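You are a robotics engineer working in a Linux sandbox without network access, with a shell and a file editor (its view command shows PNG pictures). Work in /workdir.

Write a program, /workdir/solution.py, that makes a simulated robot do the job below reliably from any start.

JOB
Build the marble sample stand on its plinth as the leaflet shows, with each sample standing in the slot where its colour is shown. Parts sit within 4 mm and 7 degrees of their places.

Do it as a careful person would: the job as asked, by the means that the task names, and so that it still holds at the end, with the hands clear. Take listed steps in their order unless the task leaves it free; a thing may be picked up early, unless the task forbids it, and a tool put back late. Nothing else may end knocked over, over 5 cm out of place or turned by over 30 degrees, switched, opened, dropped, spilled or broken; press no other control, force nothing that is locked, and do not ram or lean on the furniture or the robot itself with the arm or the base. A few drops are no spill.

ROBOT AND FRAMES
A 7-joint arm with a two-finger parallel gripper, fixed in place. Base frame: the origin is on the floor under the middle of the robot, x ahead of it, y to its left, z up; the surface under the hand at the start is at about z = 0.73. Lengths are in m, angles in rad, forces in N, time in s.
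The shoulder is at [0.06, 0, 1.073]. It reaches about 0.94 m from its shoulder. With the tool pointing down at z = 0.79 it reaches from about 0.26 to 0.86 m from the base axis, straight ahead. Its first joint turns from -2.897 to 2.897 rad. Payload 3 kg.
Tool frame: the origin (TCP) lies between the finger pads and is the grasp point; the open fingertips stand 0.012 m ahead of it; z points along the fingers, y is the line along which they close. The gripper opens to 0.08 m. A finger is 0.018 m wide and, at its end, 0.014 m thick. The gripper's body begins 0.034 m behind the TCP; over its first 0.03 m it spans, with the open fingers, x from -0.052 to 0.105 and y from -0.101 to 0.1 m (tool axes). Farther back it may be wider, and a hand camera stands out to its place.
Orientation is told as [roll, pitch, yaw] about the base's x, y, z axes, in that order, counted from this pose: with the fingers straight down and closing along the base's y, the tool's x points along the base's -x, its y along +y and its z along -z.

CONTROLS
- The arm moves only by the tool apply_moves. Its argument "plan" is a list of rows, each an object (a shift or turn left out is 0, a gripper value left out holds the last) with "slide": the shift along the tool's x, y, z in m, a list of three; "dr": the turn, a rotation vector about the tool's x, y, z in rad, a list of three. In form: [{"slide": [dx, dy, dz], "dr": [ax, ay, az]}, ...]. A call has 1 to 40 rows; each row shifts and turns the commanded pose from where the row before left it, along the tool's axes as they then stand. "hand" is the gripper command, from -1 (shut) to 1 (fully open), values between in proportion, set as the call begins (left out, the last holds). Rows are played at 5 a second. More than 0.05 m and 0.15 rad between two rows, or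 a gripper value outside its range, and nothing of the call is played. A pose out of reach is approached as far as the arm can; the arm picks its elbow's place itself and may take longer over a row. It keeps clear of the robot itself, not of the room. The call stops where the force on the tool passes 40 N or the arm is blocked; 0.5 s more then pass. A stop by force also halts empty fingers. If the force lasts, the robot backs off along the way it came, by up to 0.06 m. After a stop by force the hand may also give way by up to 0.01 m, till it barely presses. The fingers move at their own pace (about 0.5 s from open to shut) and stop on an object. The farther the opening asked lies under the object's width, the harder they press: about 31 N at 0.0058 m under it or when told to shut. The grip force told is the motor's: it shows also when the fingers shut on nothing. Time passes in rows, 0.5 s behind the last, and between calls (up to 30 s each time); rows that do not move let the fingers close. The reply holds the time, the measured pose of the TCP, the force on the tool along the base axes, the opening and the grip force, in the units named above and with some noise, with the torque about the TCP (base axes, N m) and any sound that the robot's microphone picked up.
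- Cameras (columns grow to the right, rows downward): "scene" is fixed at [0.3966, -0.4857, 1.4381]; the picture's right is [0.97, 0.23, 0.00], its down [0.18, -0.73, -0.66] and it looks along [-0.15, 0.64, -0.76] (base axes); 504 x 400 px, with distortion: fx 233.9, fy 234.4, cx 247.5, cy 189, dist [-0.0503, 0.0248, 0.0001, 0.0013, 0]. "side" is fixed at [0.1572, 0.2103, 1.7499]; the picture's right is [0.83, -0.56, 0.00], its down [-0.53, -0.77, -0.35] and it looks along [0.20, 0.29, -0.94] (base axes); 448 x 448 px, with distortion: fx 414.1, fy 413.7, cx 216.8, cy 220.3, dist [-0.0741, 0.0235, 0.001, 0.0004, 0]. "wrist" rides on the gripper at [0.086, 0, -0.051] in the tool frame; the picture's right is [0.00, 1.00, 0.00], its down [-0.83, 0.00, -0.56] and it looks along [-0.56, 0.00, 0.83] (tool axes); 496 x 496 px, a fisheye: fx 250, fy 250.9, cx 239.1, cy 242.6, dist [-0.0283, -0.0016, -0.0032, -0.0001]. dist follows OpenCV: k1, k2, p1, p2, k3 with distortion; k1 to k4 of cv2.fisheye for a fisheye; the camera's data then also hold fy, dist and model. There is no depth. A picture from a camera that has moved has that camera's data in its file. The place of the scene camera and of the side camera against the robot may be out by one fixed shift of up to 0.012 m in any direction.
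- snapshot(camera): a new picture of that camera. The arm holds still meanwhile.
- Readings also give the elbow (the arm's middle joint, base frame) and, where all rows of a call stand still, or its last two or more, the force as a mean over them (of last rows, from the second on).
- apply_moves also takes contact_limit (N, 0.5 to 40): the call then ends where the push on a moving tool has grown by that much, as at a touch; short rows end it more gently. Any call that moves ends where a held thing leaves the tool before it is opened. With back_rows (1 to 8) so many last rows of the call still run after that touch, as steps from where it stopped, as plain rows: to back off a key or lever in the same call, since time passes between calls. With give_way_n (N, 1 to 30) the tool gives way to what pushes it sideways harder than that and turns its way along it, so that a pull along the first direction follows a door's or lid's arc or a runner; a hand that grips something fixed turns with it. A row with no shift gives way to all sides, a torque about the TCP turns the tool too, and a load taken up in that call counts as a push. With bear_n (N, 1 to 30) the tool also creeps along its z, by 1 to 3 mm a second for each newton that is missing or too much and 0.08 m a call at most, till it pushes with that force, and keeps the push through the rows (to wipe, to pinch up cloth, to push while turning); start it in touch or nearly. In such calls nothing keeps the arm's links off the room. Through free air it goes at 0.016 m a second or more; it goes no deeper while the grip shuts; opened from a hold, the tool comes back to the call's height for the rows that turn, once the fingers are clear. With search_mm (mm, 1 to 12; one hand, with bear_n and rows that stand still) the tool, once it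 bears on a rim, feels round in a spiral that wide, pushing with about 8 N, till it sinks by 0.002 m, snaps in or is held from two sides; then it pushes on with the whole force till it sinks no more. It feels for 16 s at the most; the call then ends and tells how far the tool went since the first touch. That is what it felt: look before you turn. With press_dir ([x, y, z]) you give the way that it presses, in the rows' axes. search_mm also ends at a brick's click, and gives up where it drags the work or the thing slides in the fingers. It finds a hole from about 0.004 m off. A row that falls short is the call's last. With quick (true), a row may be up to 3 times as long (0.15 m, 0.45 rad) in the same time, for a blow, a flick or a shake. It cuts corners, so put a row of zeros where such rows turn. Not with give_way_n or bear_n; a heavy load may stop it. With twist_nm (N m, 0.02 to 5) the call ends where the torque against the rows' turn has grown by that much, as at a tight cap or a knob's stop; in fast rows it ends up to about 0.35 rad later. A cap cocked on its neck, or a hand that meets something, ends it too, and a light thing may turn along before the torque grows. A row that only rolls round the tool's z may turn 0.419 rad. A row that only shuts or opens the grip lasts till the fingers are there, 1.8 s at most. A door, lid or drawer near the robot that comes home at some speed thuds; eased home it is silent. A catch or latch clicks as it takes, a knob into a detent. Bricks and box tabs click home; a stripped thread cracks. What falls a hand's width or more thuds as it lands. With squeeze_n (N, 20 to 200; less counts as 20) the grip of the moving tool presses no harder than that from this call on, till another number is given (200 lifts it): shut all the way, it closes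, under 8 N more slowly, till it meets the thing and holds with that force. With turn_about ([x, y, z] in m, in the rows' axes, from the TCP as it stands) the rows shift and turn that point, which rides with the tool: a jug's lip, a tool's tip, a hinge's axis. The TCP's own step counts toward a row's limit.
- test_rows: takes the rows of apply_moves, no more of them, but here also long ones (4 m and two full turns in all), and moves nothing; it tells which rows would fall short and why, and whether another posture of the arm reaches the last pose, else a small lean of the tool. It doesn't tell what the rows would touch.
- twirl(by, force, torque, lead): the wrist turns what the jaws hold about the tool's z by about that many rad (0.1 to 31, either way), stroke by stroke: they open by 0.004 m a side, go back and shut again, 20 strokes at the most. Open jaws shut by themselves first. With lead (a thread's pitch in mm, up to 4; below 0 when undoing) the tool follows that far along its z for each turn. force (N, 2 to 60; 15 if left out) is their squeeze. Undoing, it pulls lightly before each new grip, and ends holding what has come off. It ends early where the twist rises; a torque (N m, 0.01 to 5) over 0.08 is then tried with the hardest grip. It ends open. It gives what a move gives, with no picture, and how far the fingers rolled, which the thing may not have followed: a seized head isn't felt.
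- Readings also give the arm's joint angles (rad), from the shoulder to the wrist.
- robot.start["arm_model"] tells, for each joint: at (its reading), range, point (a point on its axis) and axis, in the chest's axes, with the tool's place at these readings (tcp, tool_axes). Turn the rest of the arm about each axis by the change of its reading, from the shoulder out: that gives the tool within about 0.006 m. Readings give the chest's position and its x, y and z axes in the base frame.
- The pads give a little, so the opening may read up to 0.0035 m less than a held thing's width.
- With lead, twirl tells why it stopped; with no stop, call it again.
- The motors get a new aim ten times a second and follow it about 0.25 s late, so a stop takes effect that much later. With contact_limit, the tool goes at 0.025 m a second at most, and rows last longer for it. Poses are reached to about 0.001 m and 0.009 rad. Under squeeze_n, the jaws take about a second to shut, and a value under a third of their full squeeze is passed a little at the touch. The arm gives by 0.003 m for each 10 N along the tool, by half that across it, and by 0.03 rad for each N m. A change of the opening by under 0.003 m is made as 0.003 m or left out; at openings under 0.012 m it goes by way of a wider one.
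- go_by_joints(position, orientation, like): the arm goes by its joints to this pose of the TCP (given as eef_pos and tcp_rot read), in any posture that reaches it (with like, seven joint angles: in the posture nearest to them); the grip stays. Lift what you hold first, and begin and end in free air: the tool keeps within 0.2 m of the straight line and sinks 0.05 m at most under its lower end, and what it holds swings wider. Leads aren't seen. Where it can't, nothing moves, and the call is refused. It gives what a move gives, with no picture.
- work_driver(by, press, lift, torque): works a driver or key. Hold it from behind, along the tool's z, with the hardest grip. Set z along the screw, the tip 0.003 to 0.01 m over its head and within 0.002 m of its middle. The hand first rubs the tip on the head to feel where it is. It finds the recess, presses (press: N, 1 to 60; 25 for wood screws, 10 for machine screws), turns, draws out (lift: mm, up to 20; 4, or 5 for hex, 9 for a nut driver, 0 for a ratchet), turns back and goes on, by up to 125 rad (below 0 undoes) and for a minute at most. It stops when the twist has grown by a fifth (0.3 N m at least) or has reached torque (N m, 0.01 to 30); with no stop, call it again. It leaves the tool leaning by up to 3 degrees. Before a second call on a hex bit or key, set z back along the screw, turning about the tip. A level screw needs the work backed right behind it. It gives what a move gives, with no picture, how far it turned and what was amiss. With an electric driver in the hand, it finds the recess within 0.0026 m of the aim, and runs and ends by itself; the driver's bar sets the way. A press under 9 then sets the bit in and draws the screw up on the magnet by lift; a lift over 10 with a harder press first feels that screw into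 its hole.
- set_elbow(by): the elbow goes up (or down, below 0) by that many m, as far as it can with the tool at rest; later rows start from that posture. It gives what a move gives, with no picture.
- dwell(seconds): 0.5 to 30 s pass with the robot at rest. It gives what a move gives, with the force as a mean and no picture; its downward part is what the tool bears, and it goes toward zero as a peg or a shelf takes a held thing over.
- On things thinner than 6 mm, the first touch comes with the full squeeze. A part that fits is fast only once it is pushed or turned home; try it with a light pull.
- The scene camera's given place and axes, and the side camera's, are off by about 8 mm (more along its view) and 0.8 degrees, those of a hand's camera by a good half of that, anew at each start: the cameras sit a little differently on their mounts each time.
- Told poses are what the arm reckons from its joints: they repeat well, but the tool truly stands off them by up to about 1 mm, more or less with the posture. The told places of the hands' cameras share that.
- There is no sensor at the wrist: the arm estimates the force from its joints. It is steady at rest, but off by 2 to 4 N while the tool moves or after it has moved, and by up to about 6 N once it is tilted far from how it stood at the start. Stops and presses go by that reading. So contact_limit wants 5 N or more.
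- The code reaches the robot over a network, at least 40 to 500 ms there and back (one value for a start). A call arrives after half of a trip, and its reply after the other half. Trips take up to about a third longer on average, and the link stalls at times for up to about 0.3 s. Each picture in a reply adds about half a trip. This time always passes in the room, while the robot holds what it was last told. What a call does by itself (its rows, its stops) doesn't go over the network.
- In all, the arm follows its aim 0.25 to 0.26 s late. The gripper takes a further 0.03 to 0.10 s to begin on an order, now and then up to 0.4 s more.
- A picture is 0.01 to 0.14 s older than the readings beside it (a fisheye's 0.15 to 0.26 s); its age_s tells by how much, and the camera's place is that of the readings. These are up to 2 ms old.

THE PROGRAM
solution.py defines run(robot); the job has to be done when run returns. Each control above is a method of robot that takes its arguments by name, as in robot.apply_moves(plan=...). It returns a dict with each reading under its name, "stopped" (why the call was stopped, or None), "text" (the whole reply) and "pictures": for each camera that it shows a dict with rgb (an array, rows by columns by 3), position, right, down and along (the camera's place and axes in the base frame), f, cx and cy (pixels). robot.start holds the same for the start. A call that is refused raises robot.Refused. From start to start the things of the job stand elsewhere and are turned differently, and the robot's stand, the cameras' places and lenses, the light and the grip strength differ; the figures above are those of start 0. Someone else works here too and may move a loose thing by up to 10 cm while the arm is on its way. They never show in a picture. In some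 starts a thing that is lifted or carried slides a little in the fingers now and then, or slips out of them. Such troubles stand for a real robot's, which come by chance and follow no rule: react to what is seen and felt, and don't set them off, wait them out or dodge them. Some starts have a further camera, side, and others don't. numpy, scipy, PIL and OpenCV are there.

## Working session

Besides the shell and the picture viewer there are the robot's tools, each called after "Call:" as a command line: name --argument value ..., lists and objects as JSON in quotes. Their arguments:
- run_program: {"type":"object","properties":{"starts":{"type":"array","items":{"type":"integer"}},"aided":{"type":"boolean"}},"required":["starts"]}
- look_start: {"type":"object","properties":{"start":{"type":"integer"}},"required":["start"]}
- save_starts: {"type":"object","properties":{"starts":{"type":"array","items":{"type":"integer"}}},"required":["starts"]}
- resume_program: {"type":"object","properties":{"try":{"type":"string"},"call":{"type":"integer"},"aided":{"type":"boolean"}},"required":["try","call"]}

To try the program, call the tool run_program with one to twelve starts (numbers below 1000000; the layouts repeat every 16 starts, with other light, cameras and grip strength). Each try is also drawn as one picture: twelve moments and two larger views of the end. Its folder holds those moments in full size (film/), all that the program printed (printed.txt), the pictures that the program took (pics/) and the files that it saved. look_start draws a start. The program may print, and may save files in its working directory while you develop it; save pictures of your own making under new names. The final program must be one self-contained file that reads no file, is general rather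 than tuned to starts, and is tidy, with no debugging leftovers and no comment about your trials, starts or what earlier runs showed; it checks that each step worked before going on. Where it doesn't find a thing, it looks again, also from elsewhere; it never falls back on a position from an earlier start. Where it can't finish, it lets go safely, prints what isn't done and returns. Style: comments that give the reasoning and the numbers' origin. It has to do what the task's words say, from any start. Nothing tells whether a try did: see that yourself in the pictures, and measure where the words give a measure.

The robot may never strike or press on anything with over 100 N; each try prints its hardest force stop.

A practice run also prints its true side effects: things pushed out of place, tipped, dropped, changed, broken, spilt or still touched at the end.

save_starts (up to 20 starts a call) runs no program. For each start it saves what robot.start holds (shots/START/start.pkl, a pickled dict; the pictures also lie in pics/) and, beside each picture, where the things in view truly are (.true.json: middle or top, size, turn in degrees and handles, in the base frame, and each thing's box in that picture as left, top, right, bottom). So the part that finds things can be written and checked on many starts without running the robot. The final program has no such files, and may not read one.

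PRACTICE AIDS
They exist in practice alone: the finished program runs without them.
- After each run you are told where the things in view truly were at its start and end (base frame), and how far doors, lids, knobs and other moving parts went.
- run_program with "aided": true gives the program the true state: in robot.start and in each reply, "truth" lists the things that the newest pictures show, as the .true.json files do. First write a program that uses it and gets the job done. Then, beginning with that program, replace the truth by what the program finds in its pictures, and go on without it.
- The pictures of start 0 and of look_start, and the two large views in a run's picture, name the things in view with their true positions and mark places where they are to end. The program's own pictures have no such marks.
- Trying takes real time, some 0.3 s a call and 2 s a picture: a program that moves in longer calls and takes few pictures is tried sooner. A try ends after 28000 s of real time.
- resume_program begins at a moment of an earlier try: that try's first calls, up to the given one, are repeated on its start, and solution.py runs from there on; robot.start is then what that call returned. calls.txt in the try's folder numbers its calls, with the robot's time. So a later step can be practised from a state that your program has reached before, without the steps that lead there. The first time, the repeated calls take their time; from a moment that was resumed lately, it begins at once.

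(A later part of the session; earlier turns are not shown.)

```bash
cd /workdir && cat src/g_bench.py
```

```text
# Views in the plinth's frame, as arguments of looking_at. The first three show the whole bench;
# the next five ring the plinth for the calibration; the rest are for what has not been found.
OVERVIEWS = [(0, 0, 0, 440, 0, 28), (-280, 30, 0, 440, 10, 28), (280, -40, 0, 440, -20, 28)]
RING = [(0, 0, 0, 300, -75, 15), (0, 0, 0, 280, -30, 40), (0, -60, 0, 260, 0, 8),
        (0, 0, 0, 280, 30, 40), (0, 0, 0, 300, 75, 15)]
FURTHER = [(300, 60, 0, 380, 10, 35), (250, -150, 0, 380, -50, 10), (0, 120, 0, 400, 0, 40),
           (-330, 0, 0, 380, 40, 25), (-150, -150, 0, 400, 0, 10)]


class Bench:
    """What stands on the table: finds it all, and keeps track of it."""

    def __init__(self, arm):
        self.arm, self.table = arm, 0.73
        self.plinth, self.things, self.parts = None, [], []

    def standing(self, *but):
        return posed(thing for thing in self.things if not thing.lost and thing not in but)

    def space(self, *but):
        return Space(self.standing(*but), self.table)

    def group(self, base):
        return [base] + [thing for thing in self.things if thing.base is base]

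    def look(self, picture=None):
        view = self.arm.look(picture)
        ahead = view.camera[:3, 3] + 0.2 * view.camera[:3, 2]
        view.table = table_tone(view, np.r_[ahead[:2], self.table])
        return view

    def look_from(self, spots, frame):
        """Takes pictures from over all that the kit holds: its tallest part stands 0.18 m high."""
        views = []
        for pose in (frame @ looking_at(*spot) for spot in spots):
            if reachable(pose):
                self.arm.go(pose, rest=3)
                views.append(self.look())
        return views

    def find_plinth(self, picture):
        """Finds the plinth roughly: from where the hand starts, or else from both sides of that."""
        start, body = self.arm.pose, [(PLINTH, HERE)]
        probes = pattern(body, GREEN_STONE)
        for swing in (0, 25, -25, 50, -50):
            if swing:
                self.arm.go(turn(Z * swing * DEG) @ raised(start, 0.08), rest=3)
            view = self.look(None if swing else picture)
            middle = np.r_[self.arm.pose[:2, 3], self.table + 22 * MM]
            # Only the slots tell its front from its back.
            fits = [Fit([view], placed(body, pose), pose, loose(20, 8, 0.01, 5),
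                        span=loose(20, 0, 0, 6))
                    for _, guess in candidates([view], middle, 0.6, probes, all_round(180, 6), 2)
                    for pose in (guess, guess @ turn(Z * np.pi))]
            note("plinth", [round(fit.support, 2) for fit in fits])
            best = max(fits, key=lambda fit: fit.support, default=None)
            if best and best.support > 0.75:
                return raised(level(best.pose), middle[2] - best.pose[2, 3])
        raise Trouble("the plinth was not found")

    def find_kit(self, views):
        """The rack, the cheeks' holder, the leaflet and both rails."""
        def fits(name, body, probes, height, yaws, need, count=1):
            middle = np.r_[self.plinth.pose[:2, 3], self.table + height * MM]
            poses = []
            for fit in find(views, body, probes, middle, 0.65, yaws + heading(self.plinth.pose)):
                note("kit", name, fit.score, fit.support, fit.merit, six(fit.pose))
                taken = Space([(body[0][0], pose) for pose in poses], 0)
                if fit.merit > need and taken.gap(apply(fit.pose, body[0][0].skin)) > -2 * MM:
                    poses.append(fit.pose)
            if len(poses) < count:
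                raise Trouble(f"the {name} was not found")
            return poses[:count]

        # Rack, holder and leaflet are set out for whoever faces the plinth.
        facing = all_round(124, 4) - 60 * DEG
        rail = [(RAIL, HERE)]
        return (fits("rack", FULL_RACK, RACK_PATTERN, 18, facing, 0.45)
                + fits("cheeks' holder", FULL_HOLDER, pattern(FULL_HOLDER[1:], DARK_WOOD), 24,
                       facing, 0.45)
                + fits("leaflet", [(LEAFLET, SHEET)], LEAFLET_PATTERN, 3, facing, 0.55)
                + fits("rail", rail, pattern(rail, PALE_WOOD), 24, all_round(180, 4), 0.6, 2))

    def survey(self, picture):
        rough = self.find_plinth(picture)
        views = self.look_from(OVERVIEWS, rough)
        self.arm.mount_error, pose = calibrate(views + self.look_from(RING, rough), rough)
        for view in views:
            view.camera = view.told @ self.arm.mount_error
        self.table = pose[2, 3] - 22 * MM
        self.plinth = Part("plinth", PLINTH, pose, GREEN_STONE)
        try:
            self.list_parts(views, *self.find_kit(views))
        except Trouble as trouble:
            print(f"Looking again, since {trouble}.")
            views = self.look_from(FURTHER + OVERVIEWS, pose)
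            self.list_parts(views, *self.find_kit(views))

    def list_parts(self, views, rack, holder, leaflet, *rails):
        """Reads the leaflet's colours, and lists the parts in the order of the leaflet's steps."""
        rack, holder = Part("rack", RACK, rack), Part("cheeks' holder", CHEEK_HOLDER, holder)
        leaflet = Part("leaflet", LEAFLET, leaflet @ SHEET)
        shown = [colour_at(views, apply(leaflet.pose, SWATCH + (x * MM, 0, z * MM)))
                 for x, z in SHOWN]
        found = [colour_at(views, apply(rack.pose @ inner, SAMPLE_TOP)) for inner in SAMPLES_HELD]
        order, margin = match_colours(shown, found)
        note("colours", order, margin)
        # The likest two of nine well-told colours differ by 0.15 on this scale.
        if margin < 0.04:
            raise Trouble("the samples' colours could not be told apart")

        cheeks, parts = [], []
        for name, side, inner in zip(("left cheek", "right cheek"), (-1, 1), CHEEKS_HELD):
            cheeks.append(Part(name, CHEEK, holder.pose @ inner, DARK_WOOD, holder))
            cheeks[-1].seats = [(self.plinth, shift(side * CHEEK_X * MM, CHEEK_Y * MM,
                                                    -SLOT_DEPTH * MM))]
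        # The rails go in before the header, which would stand in the hand's way.
        for name, pose, (y, floor) in zip(("front rail", "back rail"), rails, SEATS):
            parts.append(Part(name, RAIL, pose, PALE_WOOD))
            parts[-1].seats = [(cheek, shift(0, y * MM, (floor - NOTCH + 24) * MM))
                               for cheek in cheeks]
        parts.append(Part("header", HEADER, rack.pose @ HEADER_HELD, GREEN_PAINT, rack))
        parts[-1].seats = [(cheek, shift(0, FORK[0] * MM, (FORK[1] - NOTCH) * MM))
                           for cheek in cheeks]
        # The outer samples of a row go first, while there is room for a finger on both sides.
        rows = (("front", self.plinth, FRONT_Y), ("middle", parts[0], 0), ("back", parts[1], 0))
        for row, (name, host, y) in enumerate(rows):
            for column, side in ((0, "left"), (2, "right"), (1, "centre")):
                k = order[3 * row + column]
                parts.append(Part(f"{side} sample of the {name} row", SAMPLE,
                                  rack.pose @ SAMPLES_HELD[k], like(found[k], (0.08, 0.08, 0.3)),
                                  rack))
                parts[-1].seats = [(host, shift((column - 1) * PITCH * MM, y * MM,
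                                                -SLOT_DEPTH * MM))]
        self.parts = cheeks + parts
        self.things = [self.plinth, rack, holder, leaflet] + self.parts

    def follow(self, view, base, held=()):
        """Refits a base and all that stands in it as one body. False if it isn't where it was.

        This also takes out the arm's own error of about 1 mm, which changes with its posture.
        """
        group = self.group(base)
        fit = Fit([view], posed(group), base.pose, loose(2, 1.5, 0.3, 0.7),
                  self.standing(*group) + list(held), loose(2.5, 1.5, 0, 0))
        note("follow", base.name, fit.six / loose(1, 1, 1, 1), fit.support, fit.merit, round(fit.count))
        if fit.merit < 0.4:
            return False
        for thing in group:
            thing.pose = fit.move @ thing.pose
        return True

    def relocate(self, view, base, held=()):
        """Looks for a base that has been moved, with all that stands in it."""
        group, frame = self.group(base), level(base.pose)
        body = [(thing.shape, inv(frame) @ thing.pose) for thing in group]
        probes = [probe for thing, member in zip(group, body) if thing.looks
                  for probe in pattern([member], thing.looks)]
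        yaws = heading(frame) + all_round(124, 4) - 60 * DEG
        fits = find([view], body, probes, frame[:3, 3], 0.15, yaws, held) if probes else []
        note("relocate", base.name, [(round(fit.merit, 2), six(fit.move)) for fit in fits[:2]])
        if fits and fits[0].merit > 0.5:
            for thing in group:
                thing.pose = fits[0].move @ thing.pose

    def refit(self, view, part, pose, sigma, span=None, held=()):
        fit = Fit([view], [(part.shape, pose)], pose, sigma, self.standing(part) + list(held), span)
        note("refit", part.name, fit.six / loose(1, 1, 1, 1), fit.support, fit.merit, round(fit.count))
        return fit

    def colour_shows(self, view, part, pose):
        """How well the part's colour shows where it would be at pose, from 0 to 1."""
        points = apply(pose, part.shape.core)
        points = points[view.open_to(points, self.standing(part))]
        return part.looks(tones_at(view, points)).mean() if len(points) > 4 else 0

    def spot(self, view, part):
        """Looks for a lost part in its seat, in its holder and lying about. True if it shows."""
        options = [(Fit([view], [(part.shape, part.goal())], part.goal(), loose(1, 20, 4, 1),
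                        self.standing(), start=(0, 0, up * MM, 0, 0, 0)), self.plinth)
                   for up in range(0, 20, 3)]
        if part.home:
            holder, inner = part.home
            options.append((self.refit(view, part, holder.pose @ inner, loose(1, 1, 1, 1)), holder))
        middle = np.r_[part.pose[:2, 3], self.table]
        for rest in RESTS[part.shape]:
            body = [(part.shape, rest)]
            for fit in find([view], body, pattern(body, part.looks), middle, 0.3,
                            all_round(360 if part.shape is CHEEK else 180, 6), self.standing(), 3):
                if self.space().gap(apply(fit.pose @ rest, part.shape.core)) > 0:
                    options.append((fit, None))
        best = 0.3
        for fit, base in options:
            pose = fit.move @ fit.parts[0][1]
            colour = self.colour_shows(view, part, pose)
            note("spot", part.name, base and base.name, fit.merit, colour, six(pose)) if fit.merit * colour > 0.15 else None
            if fit.merit > 0.5 and fit.merit * colour > best:
                best, found = fit.merit * colour, (pose, base)
        if best > 0.3:
            part.pose, part.base = found
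            part.lost = False
            if part.base is None:
                part.twins = TWINS[part.shape]
        return not part.lost

    def free_places(self, part, rest):
        """Places for a part on the table in front of the plinth, 30 mm clear of all else."""
        frame = raised(level(self.plinth.pose), self.table - self.plinth.pose[2, 3])
        space = Space(self.standing(part), 0)
        places = [frame @ shift(x * MM, y * MM) @ turn(Z * yaw * DEG) @ rest
                  for y in (-170, -220) for x in (0, -100, 100, -200, 200)
                  for yaw in (0, 45, -45, 90, -90, 180)]
        return [place for place in places if space.gap(apply(place, part.shape.skin)) >= 0.03]

    def plan(self, part):
        """The grip for a part, and a place on the table for it if it can't go straight in."""
        space = self.space(part)
        for part.pose, grip, _ in space.moves(part, GRIPS[part.shape], [part.goal()]):
            return grip, None
        for rest in RESTS[part.shape][:2]:
            places = self.free_places(part, rest)
            for part.pose, grip, place in space.moves(part, RELAYS[part.shape], places):
                return grip, place
        raise Trouble("there is no room to grip it")
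```

```bash
cd /workdir && cat src/h_job.py dev/harness.py dev/n.sh
```

```text
def in_plane(shift_x, shift_z, degrees):
    """A slide between the pads (mm), with a turn about the line along which they close."""
    return np.array([shift_x * MM, 0, shift_z * MM, 0, degrees * DEG, 0])


class Hold:
    """A part in the fingers. `pose` is where it was last seen in the tool frame."""

    # The pads centre a part and square it up. In their plane it is where it stood, which is
    # known better in height than along the table.
    SQUARED = np.array([0, 0.3 * MM, 0, 0.3 * DEG, 0, 0.3 * DEG])
    FIRM = SQUARED + in_plane(0.6, 0.4, 0.4)
    SLID = SQUARED + in_plane(15, 15, 15)
    SLIDES = [in_plane(x, z, degrees) for x in (0, -6, 6) for z in (0, 6, 12, -6)
              for degrees in (0, -5, 5, -10, 10)]

    def __init__(self, part, grip, hand):
        self.part, self.grip = part, grip
        x, _, z, _, about_y, _ = as_six(inv(hand) @ part.pose @ grip.taking)
        self.pose = self.taken = shift(x, 0, z) @ turn(Y * about_y) @ inv(grip.tool)
        self.level = turn(Y * np.arctan2(-hand[2, 0], -hand[2, 2]))
        self.merit = 0.7

    def posed(self, view):
        return [(self.part.shape, view.hand @ self.pose)]

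    def fit(self, view, others, sigma, span=None, start=(0,) * 6):
        return Fit([view], [(self.part.shape, view.hand @ self.taken)], view.hand @ self.level,
                   sigma, others, span, start)

    def measure(self, view, others):
        """Sees where the part is in the fingers. It may have slid, or been turned by a rim."""
        near = self.fit(view, others, self.FIRM)
        far = self.fit(view, others, self.SLID, in_plane(3, 3, 3))
        if max(near.merit, far.merit) < self.merit - 0.12:
            far = best_fit(self.fit(view, others, self.SLID, in_plane(3, 3, 3), start)
                           for start in self.SLIDES)
        note("hold", near.six / loose(1, 1, 1, 1), near.support, near.merit, round(near.count), "far", far.six[[0, 2, 4]] / [MM, MM, DEG], far.merit)
        if far.merit > near.merit + 0.06:
            self.taken = inv(view.hand) @ far.move @ view.hand @ self.taken
            near = self.fit(view, others, self.FIRM)
        if near.merit < 0.35:
            raise Trouble("it doesn't show in the fingers")
        self.pose, self.merit = inv(view.hand) @ near.move @ view.hand @ self.taken, near.merit


class Job:
    """Takes the parts one by one and puts them in, checking each step."""

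    # After a part has met a rim, it is aimed to one side and the other (mm); the play is 1.5 mm.
    DODGES = (0, 0.6, -0.6, 1.2, -1.2, 0, 1.8, -1.8)

    def __init__(self, robot):
        self.arm = Arm(robot)
        self.bench = Bench(self.arm)
        self.hold, self.centred = None, False

    def travel(self, target, opening=None):
        """Goes to target clear of things, and sets the fingers on the way if an opening is given."""
        load = apply(self.hold.pose, self.hold.part.shape.skin) if self.hold else None
        way = self.bench.space().route(self.arm.pose, target, opening or self.arm.width, load)
        if opening and abs(opening - self.arm.width) > 2 * MM:
            if len(way) > 1:
                self.arm.go(way.pop(0), rest=0)
            self.arm.open(opening)
        self.arm.go(*way, rest=3)

    def views_of(self, point):
        """Yields pictures of a place on the table from several sides, then of the whole bench."""
        bearing = np.arctan2(*(point[1::-1] - SHOULDER[1::-1]))
        frame = shift(*point[:2], self.bench.table) @ turn(Z * (bearing - np.pi / 2))
        poses = [frame @ looking_at(0, 0, 0, 340, yaw, slant)
                 for yaw, slant in ((0, 25), (70, 15), (-70, 15), (0, 40))]
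        for pose in poses + [self.bench.plinth.pose @ looking_at(*spot) for spot in OVERVIEWS]:
            if reachable(pose):
                self.travel(pose, None if self.hold else 0.08)
                yield self.bench.look()

    def seek(self, part):
        """Looks for a part that isn't where it should be, and for its holder."""
        for view in self.views_of(part.pose[:3, 3]):
            if part.base and not self.bench.follow(view, part.base):
                self.bench.relocate(view, part.base)
            if self.bench.spot(view, part):
                return
        raise Trouble("it can't be found")

    def take(self, part, grip):
        bench, arm = self.bench, self.arm
        self.travel(raised(part.pose @ grip.taking, LIFT), grip.opening)
        view = bench.look()
        # In a holder the part has only its play; seen with the holder, it is placed much better.
        if part.base and bench.follow(view, part.base):
            fit = bench.refit(view, part, part.pose, loose(0.4, 0.2, 0.2, 0.4))
        else:
            fit = bench.refit(view, part, part.pose, loose(3, 1, 0.2, 2), loose(4, 0, 0, 3))
        note("colour", bench.colour_shows(view, part, fit.pose))
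        if fit.merit < (0.65 if part.shape is RAIL else 0.35):
            raise Trouble("it is not where it was")
        part.pose = fit.pose
        tool = part.pose @ grip.taking
        if arm.feel((raised(tool, LIFT - 5 * MM), 2 * MM), (tool, 5 * MM), limit=10):
            raise Trouble("the hand met something on its way down")
        arm.play([tool], 2)
        note("at grip", six(inv(tool) @ arm.pose))
        hold = Hold(part, grip, arm.pose)
        arm.open(0)
        note("closed", arm.width * 1000, arm.force)
        # The pads give a little, so the opening may read up to 3.5 mm under the part's width.
        if not -4 * MM < arm.width - grip.width < 1.5 * MM:
            raise Trouble("the fingers did not close on it")
        self.hold, part.lost, part.base = hold, True, None
        # Out along its slot, which holds it by 18 mm at most.
        out = (part.pose @ grip.rock @ inv(part.pose))[:3, 2]
        if arm.feel((shift(*0.022 * out) @ tool, 3 * MM), limit=20):
            raise Trouble("it does not come up")
        arm.go(raised(tool, 0.05), rest=1)
        view = bench.look()
        if not self.centred:
            self.centre_on(view)
        self.check_hold(view)

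    def centre_on(self, view):
        """Learns from the first part held where the middle of the fingers is, across the picture."""
        fit = self.hold.fit(view, self.bench.standing(), Hold.FIRM + np.r_[3 * MM * Y, 0, 0, 0],
                            np.r_[3 * MM * Y, 0, 0, 0])
        note("centre", fit.six / loose(1, 1, 1, 1), fit.merit)
        if fit.merit > 0.6:
            aside = shift(y=fit.six[1])
            self.arm.mount, self.centred = inv(aside) @ self.arm.mount, True
            self.arm.to_camera, view.hand = self.arm.to_camera @ aside, view.hand @ aside

    def holding(self):
        return self.hold and self.arm.width > self.hold.grip.width - 4 * MM

    def check_hold(self, view):
        if not self.holding():
            raise Trouble("it has slipped out")
        self.hold.measure(view, self.bench.standing())

    def sight(self, hosts=False):
        """Sees the held part and the stand in one picture. Gives the part's pose."""
        bench, view = self.bench, self.bench.look()
        self.check_hold(view)
        held = self.hold.posed(view)
        if not bench.follow(view, bench.plinth, held):
            return None
        # The parts that will carry it may have shifted in their own play.
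        for host, _ in self.hold.part.seats * hosts:
            if host.base:
                fit = bench.refit(view, host, host.pose, loose(0.4, 0.2, 0.2, 0.3), held=held)
                if fit.merit > 0.55:
                    host.pose = fit.pose
        return held[0][1]

    def come_over(self, part):
        """Brings the held part over its seat, and finds the stand again if that has been moved."""
        for _ in range(2):
            self.travel(raised(part.goal(), SINK[part.shape] + 0.02) @ inv(self.hold.pose))
            if self.sight(hosts=True) is not None:
                return
            view = next(self.views_of(self.bench.plinth.pose[:3, 3]))
            self.bench.relocate(view, self.bench.plinth, self.hold.posed(view))
        raise Trouble("the stand is not where it was")

    def line_up(self, part, dodge):
        """Holds the part 3 mm over its seat's rim, and gives its height over the floor."""
        hover = dodge + (SINK[part.shape] + 3 * MM) * Z
        # The arm lands within about 0.3 mm, so a closer landing is waited for a few times only.
        for allowed in (0.35, 0.4, 0.45, 0.5, 0.6, 0.75, 1.0):
            self.arm.settle(part.goal() @ shift(*hover) @ inv(self.hold.pose))
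            pose = self.sight()
            if pose is not None:
                misses = part.misses(pose) - hover
                note("off", misses.mean(0) * 1000, np.abs(misses[:, :2]).max(0) * 1000)
                if np.abs(misses[:, :2]).max() < allowed * MM:
                    return hover[2] + misses[:, 2].mean()
        raise Trouble("it can't be lined up with its seat")

    def put_in(self, part):
        arm, short, sink = self.arm, self.hold.grip.short, SINK[part.shape]
        self.come_over(part)
        stops = [0, 0]
        for attempt in range(len(self.DODGES)):
            height = self.line_up(part, np.array([self.DODGES[n] for n in stops] + [0]) * MM)
            # Aimed 2 mm past the floor, it is pressed home with 7 N at most.
            arm.feel((raised(arm.target, (short or -2 * MM) - height), 1.2 * MM), limit=7 + attempt)
            # A part that rests on a rim by one end turns in the fingers and is hardly felt.
            pose = self.sight()
            heights = part.misses(arm.pose @ self.hold.pose if pose is None else pose)[:, 2]
            note("down", bool(arm.stopped), heights * 1000, stops, arm.force)
            if heights.max() < short + 2.5 * MM:
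                break
            # Stopped low down, a rail or the header has missed the cheeks with its notches.
            stops[int(len(part.seats) == 1 or heights.max() > (NOTCH + 4) * MM)] += 1
            arm.go(raised(arm.pose, sink + 5 * MM - heights.min()), spacing=5 * MM)
        else:
            raise Trouble("it does not go in")
        self.release(part.goal())
        view = self.bench.look()
        self.bench.follow(view, self.bench.plinth)
        fit = self.bench.refit(view, part, part.goal(), loose(0.8, 3, 1, 0.7), loose(0, 6, 0, 0))
        note("colour", self.bench.colour_shows(view, part, fit.pose), part.misses(fit.pose)[:, 2] * 1000)
        if fit.merit < 0.35 or not seated(part, fit.pose):
            raise Trouble("it has not stayed in its seat")
        part.pose, part.base, part.lost = fit.pose, self.bench.plinth, False

    def release(self, place):
        """Opens the fingers by 3 mm a side and draws them straight up."""
        hold, self.hold = self.hold, None
        hold.part.pose = place
        self.arm.open(hold.grip.release)
        self.arm.go(raised(self.arm.pose, LIFT + 5 * MM), spacing=0.015)

    def set_down(self, place):
        """Stands the held part on the table."""
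        part = self.hold.part
        self.travel(raised(place, 0.025) @ inv(self.hold.pose))
        self.check_hold(self.bench.look())
        tool = place @ inv(self.hold.pose)
        self.arm.feel((raised(tool, 6 * MM), 3 * MM), (raised(tool, -2 * MM), 1.2 * MM), limit=8)
        left = self.arm.pose[2, 3] - tool[2, 3]
        note("set down", left * 1000, bool(self.arm.stopped))
        if left > 5 * MM:
            self.arm.go(raised(tool, 0.04), spacing=0.01)
            raise Trouble("something lies where it was to be put down")
        self.release(place)
        part.lost = False

    def let_go(self):
        """Frees the hand after a trouble: what it still holds is put down on the table."""
        arm = self.arm
        if self.holding():
            part, grip = self.hold.part, self.hold.grip
            space = self.bench.space()
            places = [place for rest in RESTS[part.shape]
                      for place in self.bench.free_places(part, rest)
                      if strain(place @ inv(self.hold.pose)) < 2
                      and space.admits(place @ inv(self.hold.pose), grip.release, part.shape, place)]
            if places:
                self.travel(raised(places[0], 0.04) @ inv(self.hold.pose))
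            arm.feel((raised(arm.pose, self.bench.table - arm.pose[2, 3]), 2 * MM), limit=8)
            self.release(arm.pose @ self.hold.pose)
        elif self.hold:
            self.hold.part.pose, self.hold = arm.pose @ self.hold.pose, None
        else:
            arm.open(arm.width + 6 * MM)
            arm.go(raised(arm.pose, LIFT), spacing=0.015)

    def build(self, part):
        """Brings one part into the stand, whatever has become of it."""
        for _ in range(7):
            grip = None
            try:
                if part.lost:
                    self.seek(part)
                if part.base is self.bench.plinth and seated(part, part.pose):
                    return
                grip, place = self.bench.plan(part)
                note("grip", part.name, grip.cost, six(grip.tool @ DOWN), six(grip.rock)[3], grip.short * 1000, np.array(wrist(part.pose @ grip.taking)), place is not None)
                self.take(part, grip)
                if place is None:
                    self.put_in(part)
                    return
                self.set_down(place)
            except Trouble as trouble:
                print(f"The {part.name}: {trouble}.")
                note("TROUBLE", part.name, trouble, self.arm.stopped, self.arm.width * 1000)
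                part.failed_grips.append(grip)
                part.lost = True
                self.let_go()
        raise Trouble(f"the {part.name} could not be put in")


def seated(part, pose):
    """Whether a part sits in its place, with some of the 4 mm allowed to spare."""
    return np.linalg.norm(part.misses(pose), axis=1).max() < 3.2 * MM


def run(robot):
    job = Job(robot)
    job.bench.survey(robot.start["pictures"]["wrist"])
    for part in job.bench.parts:
        job.build(part)
    job.travel(job.bench.plinth.pose @ looking_at(0, 0, 60, 330, 0, 45), 0.08)
    job.bench.look()


# ---- dev harness (never in the final file)
import pickle as _pickle, time as _time, traceback as _tb
_run = run
class _Spy:
    def __init__(s, robot):
        s._r = robot; s.start = robot.start; s.Refused = robot.Refused; s.log = [('start', {}, robot.start)]
    def __getattr__(s, name):
        f = getattr(s._r, name)
        def call(**k):
            r = f(**k)
            q = dict(r)
            if q.get('pictures'):
                q['pictures'] = {c: dict(p, rgb=cv2.imencode('.png', np.asarray(p['rgb'], np.uint8))[1]) for c, p in q['pictures'].items()}
            s.log.append((name, k, q))
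            return r
        return call
_notes = []
def note(*a):
    _notes.append('[%d] ' % (len(_spy.log) - 1) + ' '.join(str(np.round(x, 2).tolist()) if isinstance(x, (np.ndarray, float)) else str(x) for x in a))
def six(p):
    s = as_six(p); return np.r_[s[:3] / MM, s[3:] / DEG].round(2)
def run(robot):
    global _spy
    _spy = _Spy(robot); del _notes[:]
    t = _time.process_time()
    try:
        _run(_spy)
    except Exception:
        note(_tb.format_exc()); print(_tb.format_exc()[-600:])
    finally:
        note('cpu', _time.process_time() - t)
        _pickle.dump(_spy.log, open('log.pkl', 'wb'))
        open('notes.txt', 'w').write('\n'.join(_notes) + '\n')
#!/bin/bash
# dev/n.sh RUN FROM TO [grep]
awk -v a=$2 -v b=$3 '{n=$1; gsub(/[\[\]]/,"",n); if (n+0>=a && n+0<=b) print}' /workdir/runs/$(printf %03d ${1%_*})_start${1#*_}/notes.txt | grep -E "${4:-.}" | sed 's/, / /g; s/sample of the //; s/-0\.0\b/0/g; s/\.0\b//g' | cut -c1-${W:-170}
```

```bash
cd /workdir && cat dev/lib.py build.py; ls dev runs runs/012_start20 | head -100
```

```text
import glob,os,pickle,json,sys
_src=''.join(open(f).read() for f in sorted(glob.glob('/workdir/src/[a-y]_*.py')))
exec(compile(_src,'src','exec'))
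np.set_printoptions(suppress=True,linewidth=200,precision=3)
sys.path.insert(0,'/workdir')
def start(i): return pickle.load(open(f'/workdir/shots/{i}/start.pkl','rb'))
def truth(i):
    cwd=os.getcwd(); os.chdir('/workdir'); import truthtab; t=truthtab.things(i%16); os.chdir(cwd); return t
def tpose(t,z):
    return shift(t['centre'][0],t['centre'][1],z)@turn(Z*t['yaw']*DEG)
def mosaic(ims,cols,path,sc=1,rot=True):
    ims=[cv2.resize(np.ascontiguousarray((i[::-1,::-1] if rot else i).clip(0,255).astype(np.uint8)),None,fx=sc,fy=sc,interpolation=cv2.INTER_CUBIC) for i in ims]
    while len(ims)%cols: ims.append(np.zeros_like(ims[0]))
    cv2.imwrite(path,np.vstack([np.hstack(ims[r:r+cols]) for r in range(0,len(ims),cols)])[:,:,::-1])
def overlay(view,parts,others=(),sc=3,crop=True,pad=25,col=(0,255,255)):
    e=Edges(view,parts,others,3)
    im=cv2.resize(((view.rgb/255)**0.75*255).clip(0,255).astype(np.uint8),None,fx=sc,fy=sc,interpolation=cv2.INTER_CUBIC)
    m,miss=agreement(e.place,e.quality,np.zeros(len(e.place)),1.5)
    for p,q in zip(e.pixels,m):
        cv2.circle(im,tuple(np.rint(((p+.5)*sc-.5)*8).astype(int).tolist()),8,(0,255,0) if q>.4 else (255,255,0) if q>.15 else (255,0,0),-1,cv2.LINE_AA,3)
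    if crop and len(e.pixels):
        a=(e.pixels.min(0)-pad).clip(0).astype(int)*sc;b=(e.pixels.max(0)+pad).astype(int)*sc
        im=im[a[1]:b[1],a[0]:b[0]]
    return im[::-1,::-1]
def sheet(ims,path,W=1500):
    rows=[];row=[];w=0
    for i in ims:
        if row and w+i.shape[1]>W: rows.append(row);row=[];w=0
        row.append(i);w+=i.shape[1]+4
    rows.append(row);out=[]
    W=max(sum(i.shape[1]+4 for i in r) for r in rows)
    for r in rows:
        h=max(i.shape[0] for i in r)+4;c=np.zeros((h,W,3),np.uint8);x=0
        for i in r: c[:i.shape[0],x:x+i.shape[1]]=i;x+=i.shape[1]+4
        out.append(c)
    cv2.imwrite(path,np.vstack(out)[:,:,::-1])
def six(p): s=as_six(p); return np.r_[s[:3]/MM,s[3:]/DEG].round(2)
def note(*a): print(' '.join(str(np.round(x, 2).tolist()) if isinstance(x, (np.ndarray, float)) else str(x) for x in a))
def rundir(n): return glob.glob('/workdir/runs/%03d_start%s'%(int(str(n).split('_')[0]),(str(n).split('_')+['*'])[1]))[0]
def runlog(n):
    L=pickle.load(open(rundir(n)+'/log.pkl','rb'))
    for name,k,r in L[1:]:
        for p in (r.get('pictures') or {}).values(): p['rgb']=cv2.imdecode(p['rgb'],1)
    return L
def runviews(n,he=np.eye(4)):
    out={};w=.08
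    for i,(name,k,r) in enumerate(runlog(n)):
        w=r.get('grip_width',w)
        if 'wrist' in (r.get('pictures') or {}): out[i]=View(r['pictures']['wrist'],w,he)
    return out
def runstart(n): return int(re.search(r'start(\d+)',rundir(n)).group(1))
import re
def ortho(v,pose,ra,rb,res=.5,axes=(0,2),at=0,gridstep=0,gamma=1):
    A,B=np.meshgrid(np.arange(ra[0],ra[1],res),np.arange(rb[1],rb[0],-res))
    P=np.full(A.shape+(3,),float(at));P[...,axes[0]]=A;P[...,axes[1]]=B
    im=(((sample_image(v.rgb,v.pixels(apply(pose,P*MM)),cv2.INTER_CUBIC).clip(0,255)/255)**gamma)*255).astype(np.uint8).copy()
    if gridstep:
        for x in np.arange(np.ceil(ra[0]/gridstep)*gridstep,ra[1],gridstep):
            i=int(round((x-ra[0])/res));im[::5,min(i,im.shape[1]-1)]=(0,255,255);cv2.putText(im,'%d'%x,(i+1,10),0,.33,(255,0,255))
        for y in np.arange(np.ceil(rb[0]/gridstep)*gridstep,rb[1],gridstep):
            i=int(round((rb[1]-y)/res));im[min(i,im.shape[0]-1),::5]=(0,255,255);cv2.putText(im,'%d'%y,(1,i-1),0,.33,(255,0,255))
    return im
class EndOfLog(Exception): pass
class Replay:
    class Refused(Exception): pass
    def __init__(s,n,upto=10**9): s.L=runlog(n);s.start=s.L[0][2];s.i=0;s.upto=upto
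    def __getattr__(s,name):
        def call(**k):
            if s.i+1>=len(s.L) or s.i>=s.upto: raise EndOfLog()
            if s.L[s.i+1][0]!=name: print('replay diverges at',s.i+1,name,s.L[s.i+1][0]); raise EndOfLog()
            s.i+=1; return s.L[s.i][2]
        return call
def replay(n,upto=10**9,quiet=True):
    """runs the current src on a log; returns {call: [Fit,...]} and the job"""
    global note,Fit,Job
    R=Replay(n,upto);fits={};old=note,Fit.__init__,Job.__init__;jobs=[]
    pr=note
    note=(lambda *a:None) if quiet else (lambda *a:pr('[%d]'%R.i,*a))
    def init(self,*a,**k): old[1](self,*a,**k); fits.setdefault(R.i,[]).append(self)
    def jinit(self,*a,**k): jobs.append(self); old[2](self,*a,**k)
    Fit.__init__=init;Job.__init__=jinit
    try: run(R)
    except (EndOfLog,Trouble) as e: print('end',R.i,repr(e))
    finally: note,Fit.__init__,Job.__init__=old
    return fits,jobs[0],R
def fitpic(f,k=0,**kw): return overlay(f.views[k],[(s,f.move@p) for s,p in f.parts],f.others,**kw)
NAMES='PLINTH RAIL RACK CHEEK_HOLDER CHEEK HEADER SAMPLE LEAFLET'.split()
def old_fits(n,upto=10**9):
    """replays a run with its own code; gives its Fit calls as dicts for the present code"""
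    cache='/tmp/fits_%s_%d.pkl'%(n,upto);R=Replay(n,upto)
    if not os.path.exists(cache):
        import inspect
        src=open(rundir(n)+'/solution.py').read().split('# ---- dev harness')[0]
        G={'note':lambda *a:None,'six':six,'print':lambda *a,**k:None};exec(compile(src,'old','exec'),G)
        name={id(G[k]):k for k in NAMES};out=[];fi=G['Fit'].__init__;vi=G['View'].__init__
        def vinit(s,pic,*a,**k): vi(s,pic,*a,**k);s.idx=0 if pic is R.start['pictures']['wrist'] else R.i
        def finit(s,*a,**k):
            fi(s,*a,**k);b=inspect.signature(fi).bind(s,*a,**k);b.apply_defaults();d=dict(b.arguments);del d['self']
            d['views']=[(v.idx,v.opening,v.camera.copy(),v.hand.copy()) for v in d['views']]
            for key in('parts','others'): d[key]=[(name[id(sh)],p.copy()) for sh,p in d[key]]
            who=[f.function for f in inspect.stack(0)[1:4]]
            out.append(dict(i=R.i,who=who,args=d,move=s.move,support=s.support))
        G['Fit'].__init__=finit;G['View'].__init__=vinit
        try: G['run'](R)
        except BaseException as e: print('end',R.i,repr(e)[:80])
        pickle.dump(out,open(cache,'wb'))
    out=pickle.load(open(cache,'rb'));V={}
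    for f in out:
        d=f['args'];vs=[]
        for idx,op,cam,hand in d['views']:
            if idx not in V: V[idx]=View(R.L[idx][2]['pictures']['wrist'],op,np.eye(4))
            import copy;v=copy.copy(V[idx]);v.camera,v.hand=cam,hand;vs.append(v)
        d['views']=vs;f['shape']=d['parts'][0][0]
        for key in('parts','others'): d[key]=[(globals()[k],p) for k,p in d[key]]
    return out
"""python build.py dev [extra.py] | final"""
import glob,sys,re
src=''.join(open(f).read() for f in sorted(glob.glob('/workdir/src/[a-y]_*.py')))
if sys.argv[1]=='dev':
    for f in sys.argv[2:]: src+='\n'+open(f).read()
    src+=open('/workdir/dev/harness.py').read()
else:
    src=re.sub(r'(?m)^ *note\(.*\n','',src)
    assert 'note(' not in src
compile(src,'solution.py','exec')
open('/workdir/solution.py','w').write(src)
print(len(src.splitlines()),'lines')
dev:
base0.py
fitplinth.py
harness.py
he9.npy
lib.py
n.sh
plan_test.py
view.py
vis0.py
x_survey.py
x_wobble.py

runs:
002_start3
003_start9
004_start11
005_start9
006_start9
007_start16
007_start19
007_start24
007_start31
008_start9
009_start20
009_start27
009_start9
010_start20
011_start20
012_start20

runs/012_start20:
calls.txt
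film
film.png
log.pkl
notes.txt
pics
printed.txt
solution.py
```

```bash
cd /workdir && dev/n.sh 12_20 280 703 'down|TROUBLE|grip|colour|closed' | head -90
```

```text
[280] down True [3.92 4.4] [1 0] [3 -0.4 -0.5]
[293] down False [-2.24 -3.78] [2 0] [4.5 -1.8 -0.5]
[296] colour 0.88 [-1.98 -0.39]
[296] grip left front row 0 [0 0 43.38 7.85 -7.85 89.75] 0 0 [0.55 0.82] False
[300] colour 0.51
[302] at grip [-0.84 0.17 -0.61 -0.52 0.19 -0.35]
[303] closed 49.7 [-1.1 -1.7 -1.3]
[312] down True [3.44 3.55 3.38 3.48] [0 0] [1.2 -0.3 -0.4]
[321] down True [3.56 3.6 3.55 3.59] [0 1] [2.8 -3 -0.7]
[328] down True [15.55 15.76 15.68 15.89] [0 2] [-0.7 0 -0.8]
[337] down True [4.08 4.04 4.06 4.02] [0 3] [-0.3 -0.6 2.5]
[352] down True [15.59 15.53 16 15.94] [0 4] [-0.8 -1.8 -0.4]
[359] down True [15.33 15.31 15.27 15.25] [0 5] [-0.2 -1.8 -0.1]
[368] down False [3.47 3.5 3.58 3.61] [0 6] [0 -1.2 6.9]
[379] down True [15.32 15.29 15.32 15.29] [0 7] [0.2 -1.3 -0.3]
[380] TROUBLE left front row it does not go in None 49.7
[387] grip left front row 0.67 [0 0 42 0 0 90] 0 0 [0.34 -0.01] False
[390] colour 0.85
[392] at grip [-0.02 -0.05 0.12 0.12 -0.26 0.06]
[393] closed 49.8 [-0.4 -1.5 -0.9]
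[408] down True [3.38 3.34 3.63 3.59] [0 0] [1.8 -0.5 0.9]
[413] down True [2.97 2.81 2.97 2.81] [0 1] [-0.1 -0.4 -2]
[422] down True [14.98 15 15.23 15.25] [0 2] [0.1 -1.7 -0.8]
[431] down True [2.97 2.89 3.13 3.05] [0 3] [0.8 -0.1 -3.2]
[438] down True [15.1 15.11 15.17 15.18] [0 4] [0.1 -2.2 -0.5]
[447] down True [3 3.06 3.05 3.11] [0 5] [2.8 -1.4 2]
[456] down True [3.31 3.06 3.29 3.04] [0 6] [-0.5 -0.7 -0.5]
[463] down True [15.45 15.41 15.54 15.5] [0 7] [-0.1 -0.8 1]
[464] TROUBLE left front row it does not go in None 49.8
[471] grip left front row 0.67 [0 0 44.35 15.69 -15.69 89] 0 0 [0.29 0.01] False
[474] colour 0.66
[476] at grip [0.42 -0.26 -0.06 -0.13 0.11 -0.1]
[477] closed 49.8 [1.1 -1.6 -2.1]
[490] down True [4.21 4.1 4.46 4.35] [0 0] [-0.1 0.3 1.2]
[497] down True [4.2 4.06 4.46 4.33] [0 1] [-0.7 -1.8 0.2]
[508] down True [16.77 16.82 16.82 16.86] [0 2] [0.5 -0.3 -0.3]
[513] down True [4.14 3.93 4.58 4.37] [0 3] [-0.1 -1.2 0.4]
[522] down True [16.87 17.43 16.8 17.36] [0 4] [-1.2 -1.7 -0.3]
[531] down True [4.21 4.16 4.54 4.49] [0 5] [-1 -2.7 -1]
[538] down True [4.31 4.15 4.43 4.27] [0 6] [-0.8 -1.3 -2.9]
[547] down True [16.5 16.18 16.53 16.21] [0 7] [-0.9 -0.5 -1.7]
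[548] TROUBLE left front row it does not go in None 49.8
[557] grip left front row 1 [0 0 48.38 7.85 -7.85 89.75] 0 0 [0.31 0.02] False
[560] colour 0.83
[562] at grip [-0.34 -0.22 0 -0.01 0 0.26]
[563] closed 49.7 [-1.8 -1.1 -0.6]
[572] down True [15.36 15.27 15.42 15.33] [0 0] [0 -1.4 -2.6]
[577] down True [3.37 3.41 3.46 3.51] [0 1] [-0.4 -2.1 -1]
[588] down True [15.33 15.15 15.45 15.28] [0 2] [-2.3 -1.6 0]
[601] down True [3.35 3.21 3.54 3.4] [0 3] [0.4 -0.1 -0.5]
[610] down True [15.26 15.08 15.46 15.28] [0 4] [1 -1.4 1.2]
[617] down True [14.86 14.85 14.96 14.95] [0 5] [-1.5 -1.9 -2.5]
[626] down True [4.37 4.35 4.48 4.46] [0 6] [-1.7 -0.9 0.9]
[631] down True [16 15.85 16.08 15.93] [0 7] [-0.2 -1.3 -0.9]
[632] TROUBLE left front row it does not go in None 49.7
[639] grip left front row 1 [0 0 44.68 19.61 -19.61 88.44] 0 0 [0.28 -0.02] False
[642] colour 0.61
[644] at grip [-0.25 -0.01 0.06 0.2 0.32 0.47]
[645] closed 49.8 [0.2 -2.6 0]
[660] down True [4.34 4.33 4.3 4.29] [0 0] [0 -1.1 -1.9]
[665] down True [4.45 4.38 4.39 4.32] [0 1] [-1.1 -2.2 -1.3]
[672] down True [4.45 4.35 4.34 4.24] [0 2] [0.3 -1.6 1.1]
[679] down True [4.35 4.29 4.34 4.28] [0 3] [-1.7 -2.3 -0.6]
[684] down True [4.38 4.4 4.27 4.28] [0 4] [-0.2 -1.1 -1.3]
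[689] down True [4.31 4.34 4.25 4.27] [0 5] [0.8 -2.9 -0.4]
[694] down True [4.33 4.31 4.37 4.36] [0 6] [-2.3 -1.7 -1.8]
[701] down True [17.41 16.32 17.3 16.21] [0 7] [-0.8 -2.6 -2.4]
[702] TROUBLE left front row it does not go in None 49.8
```

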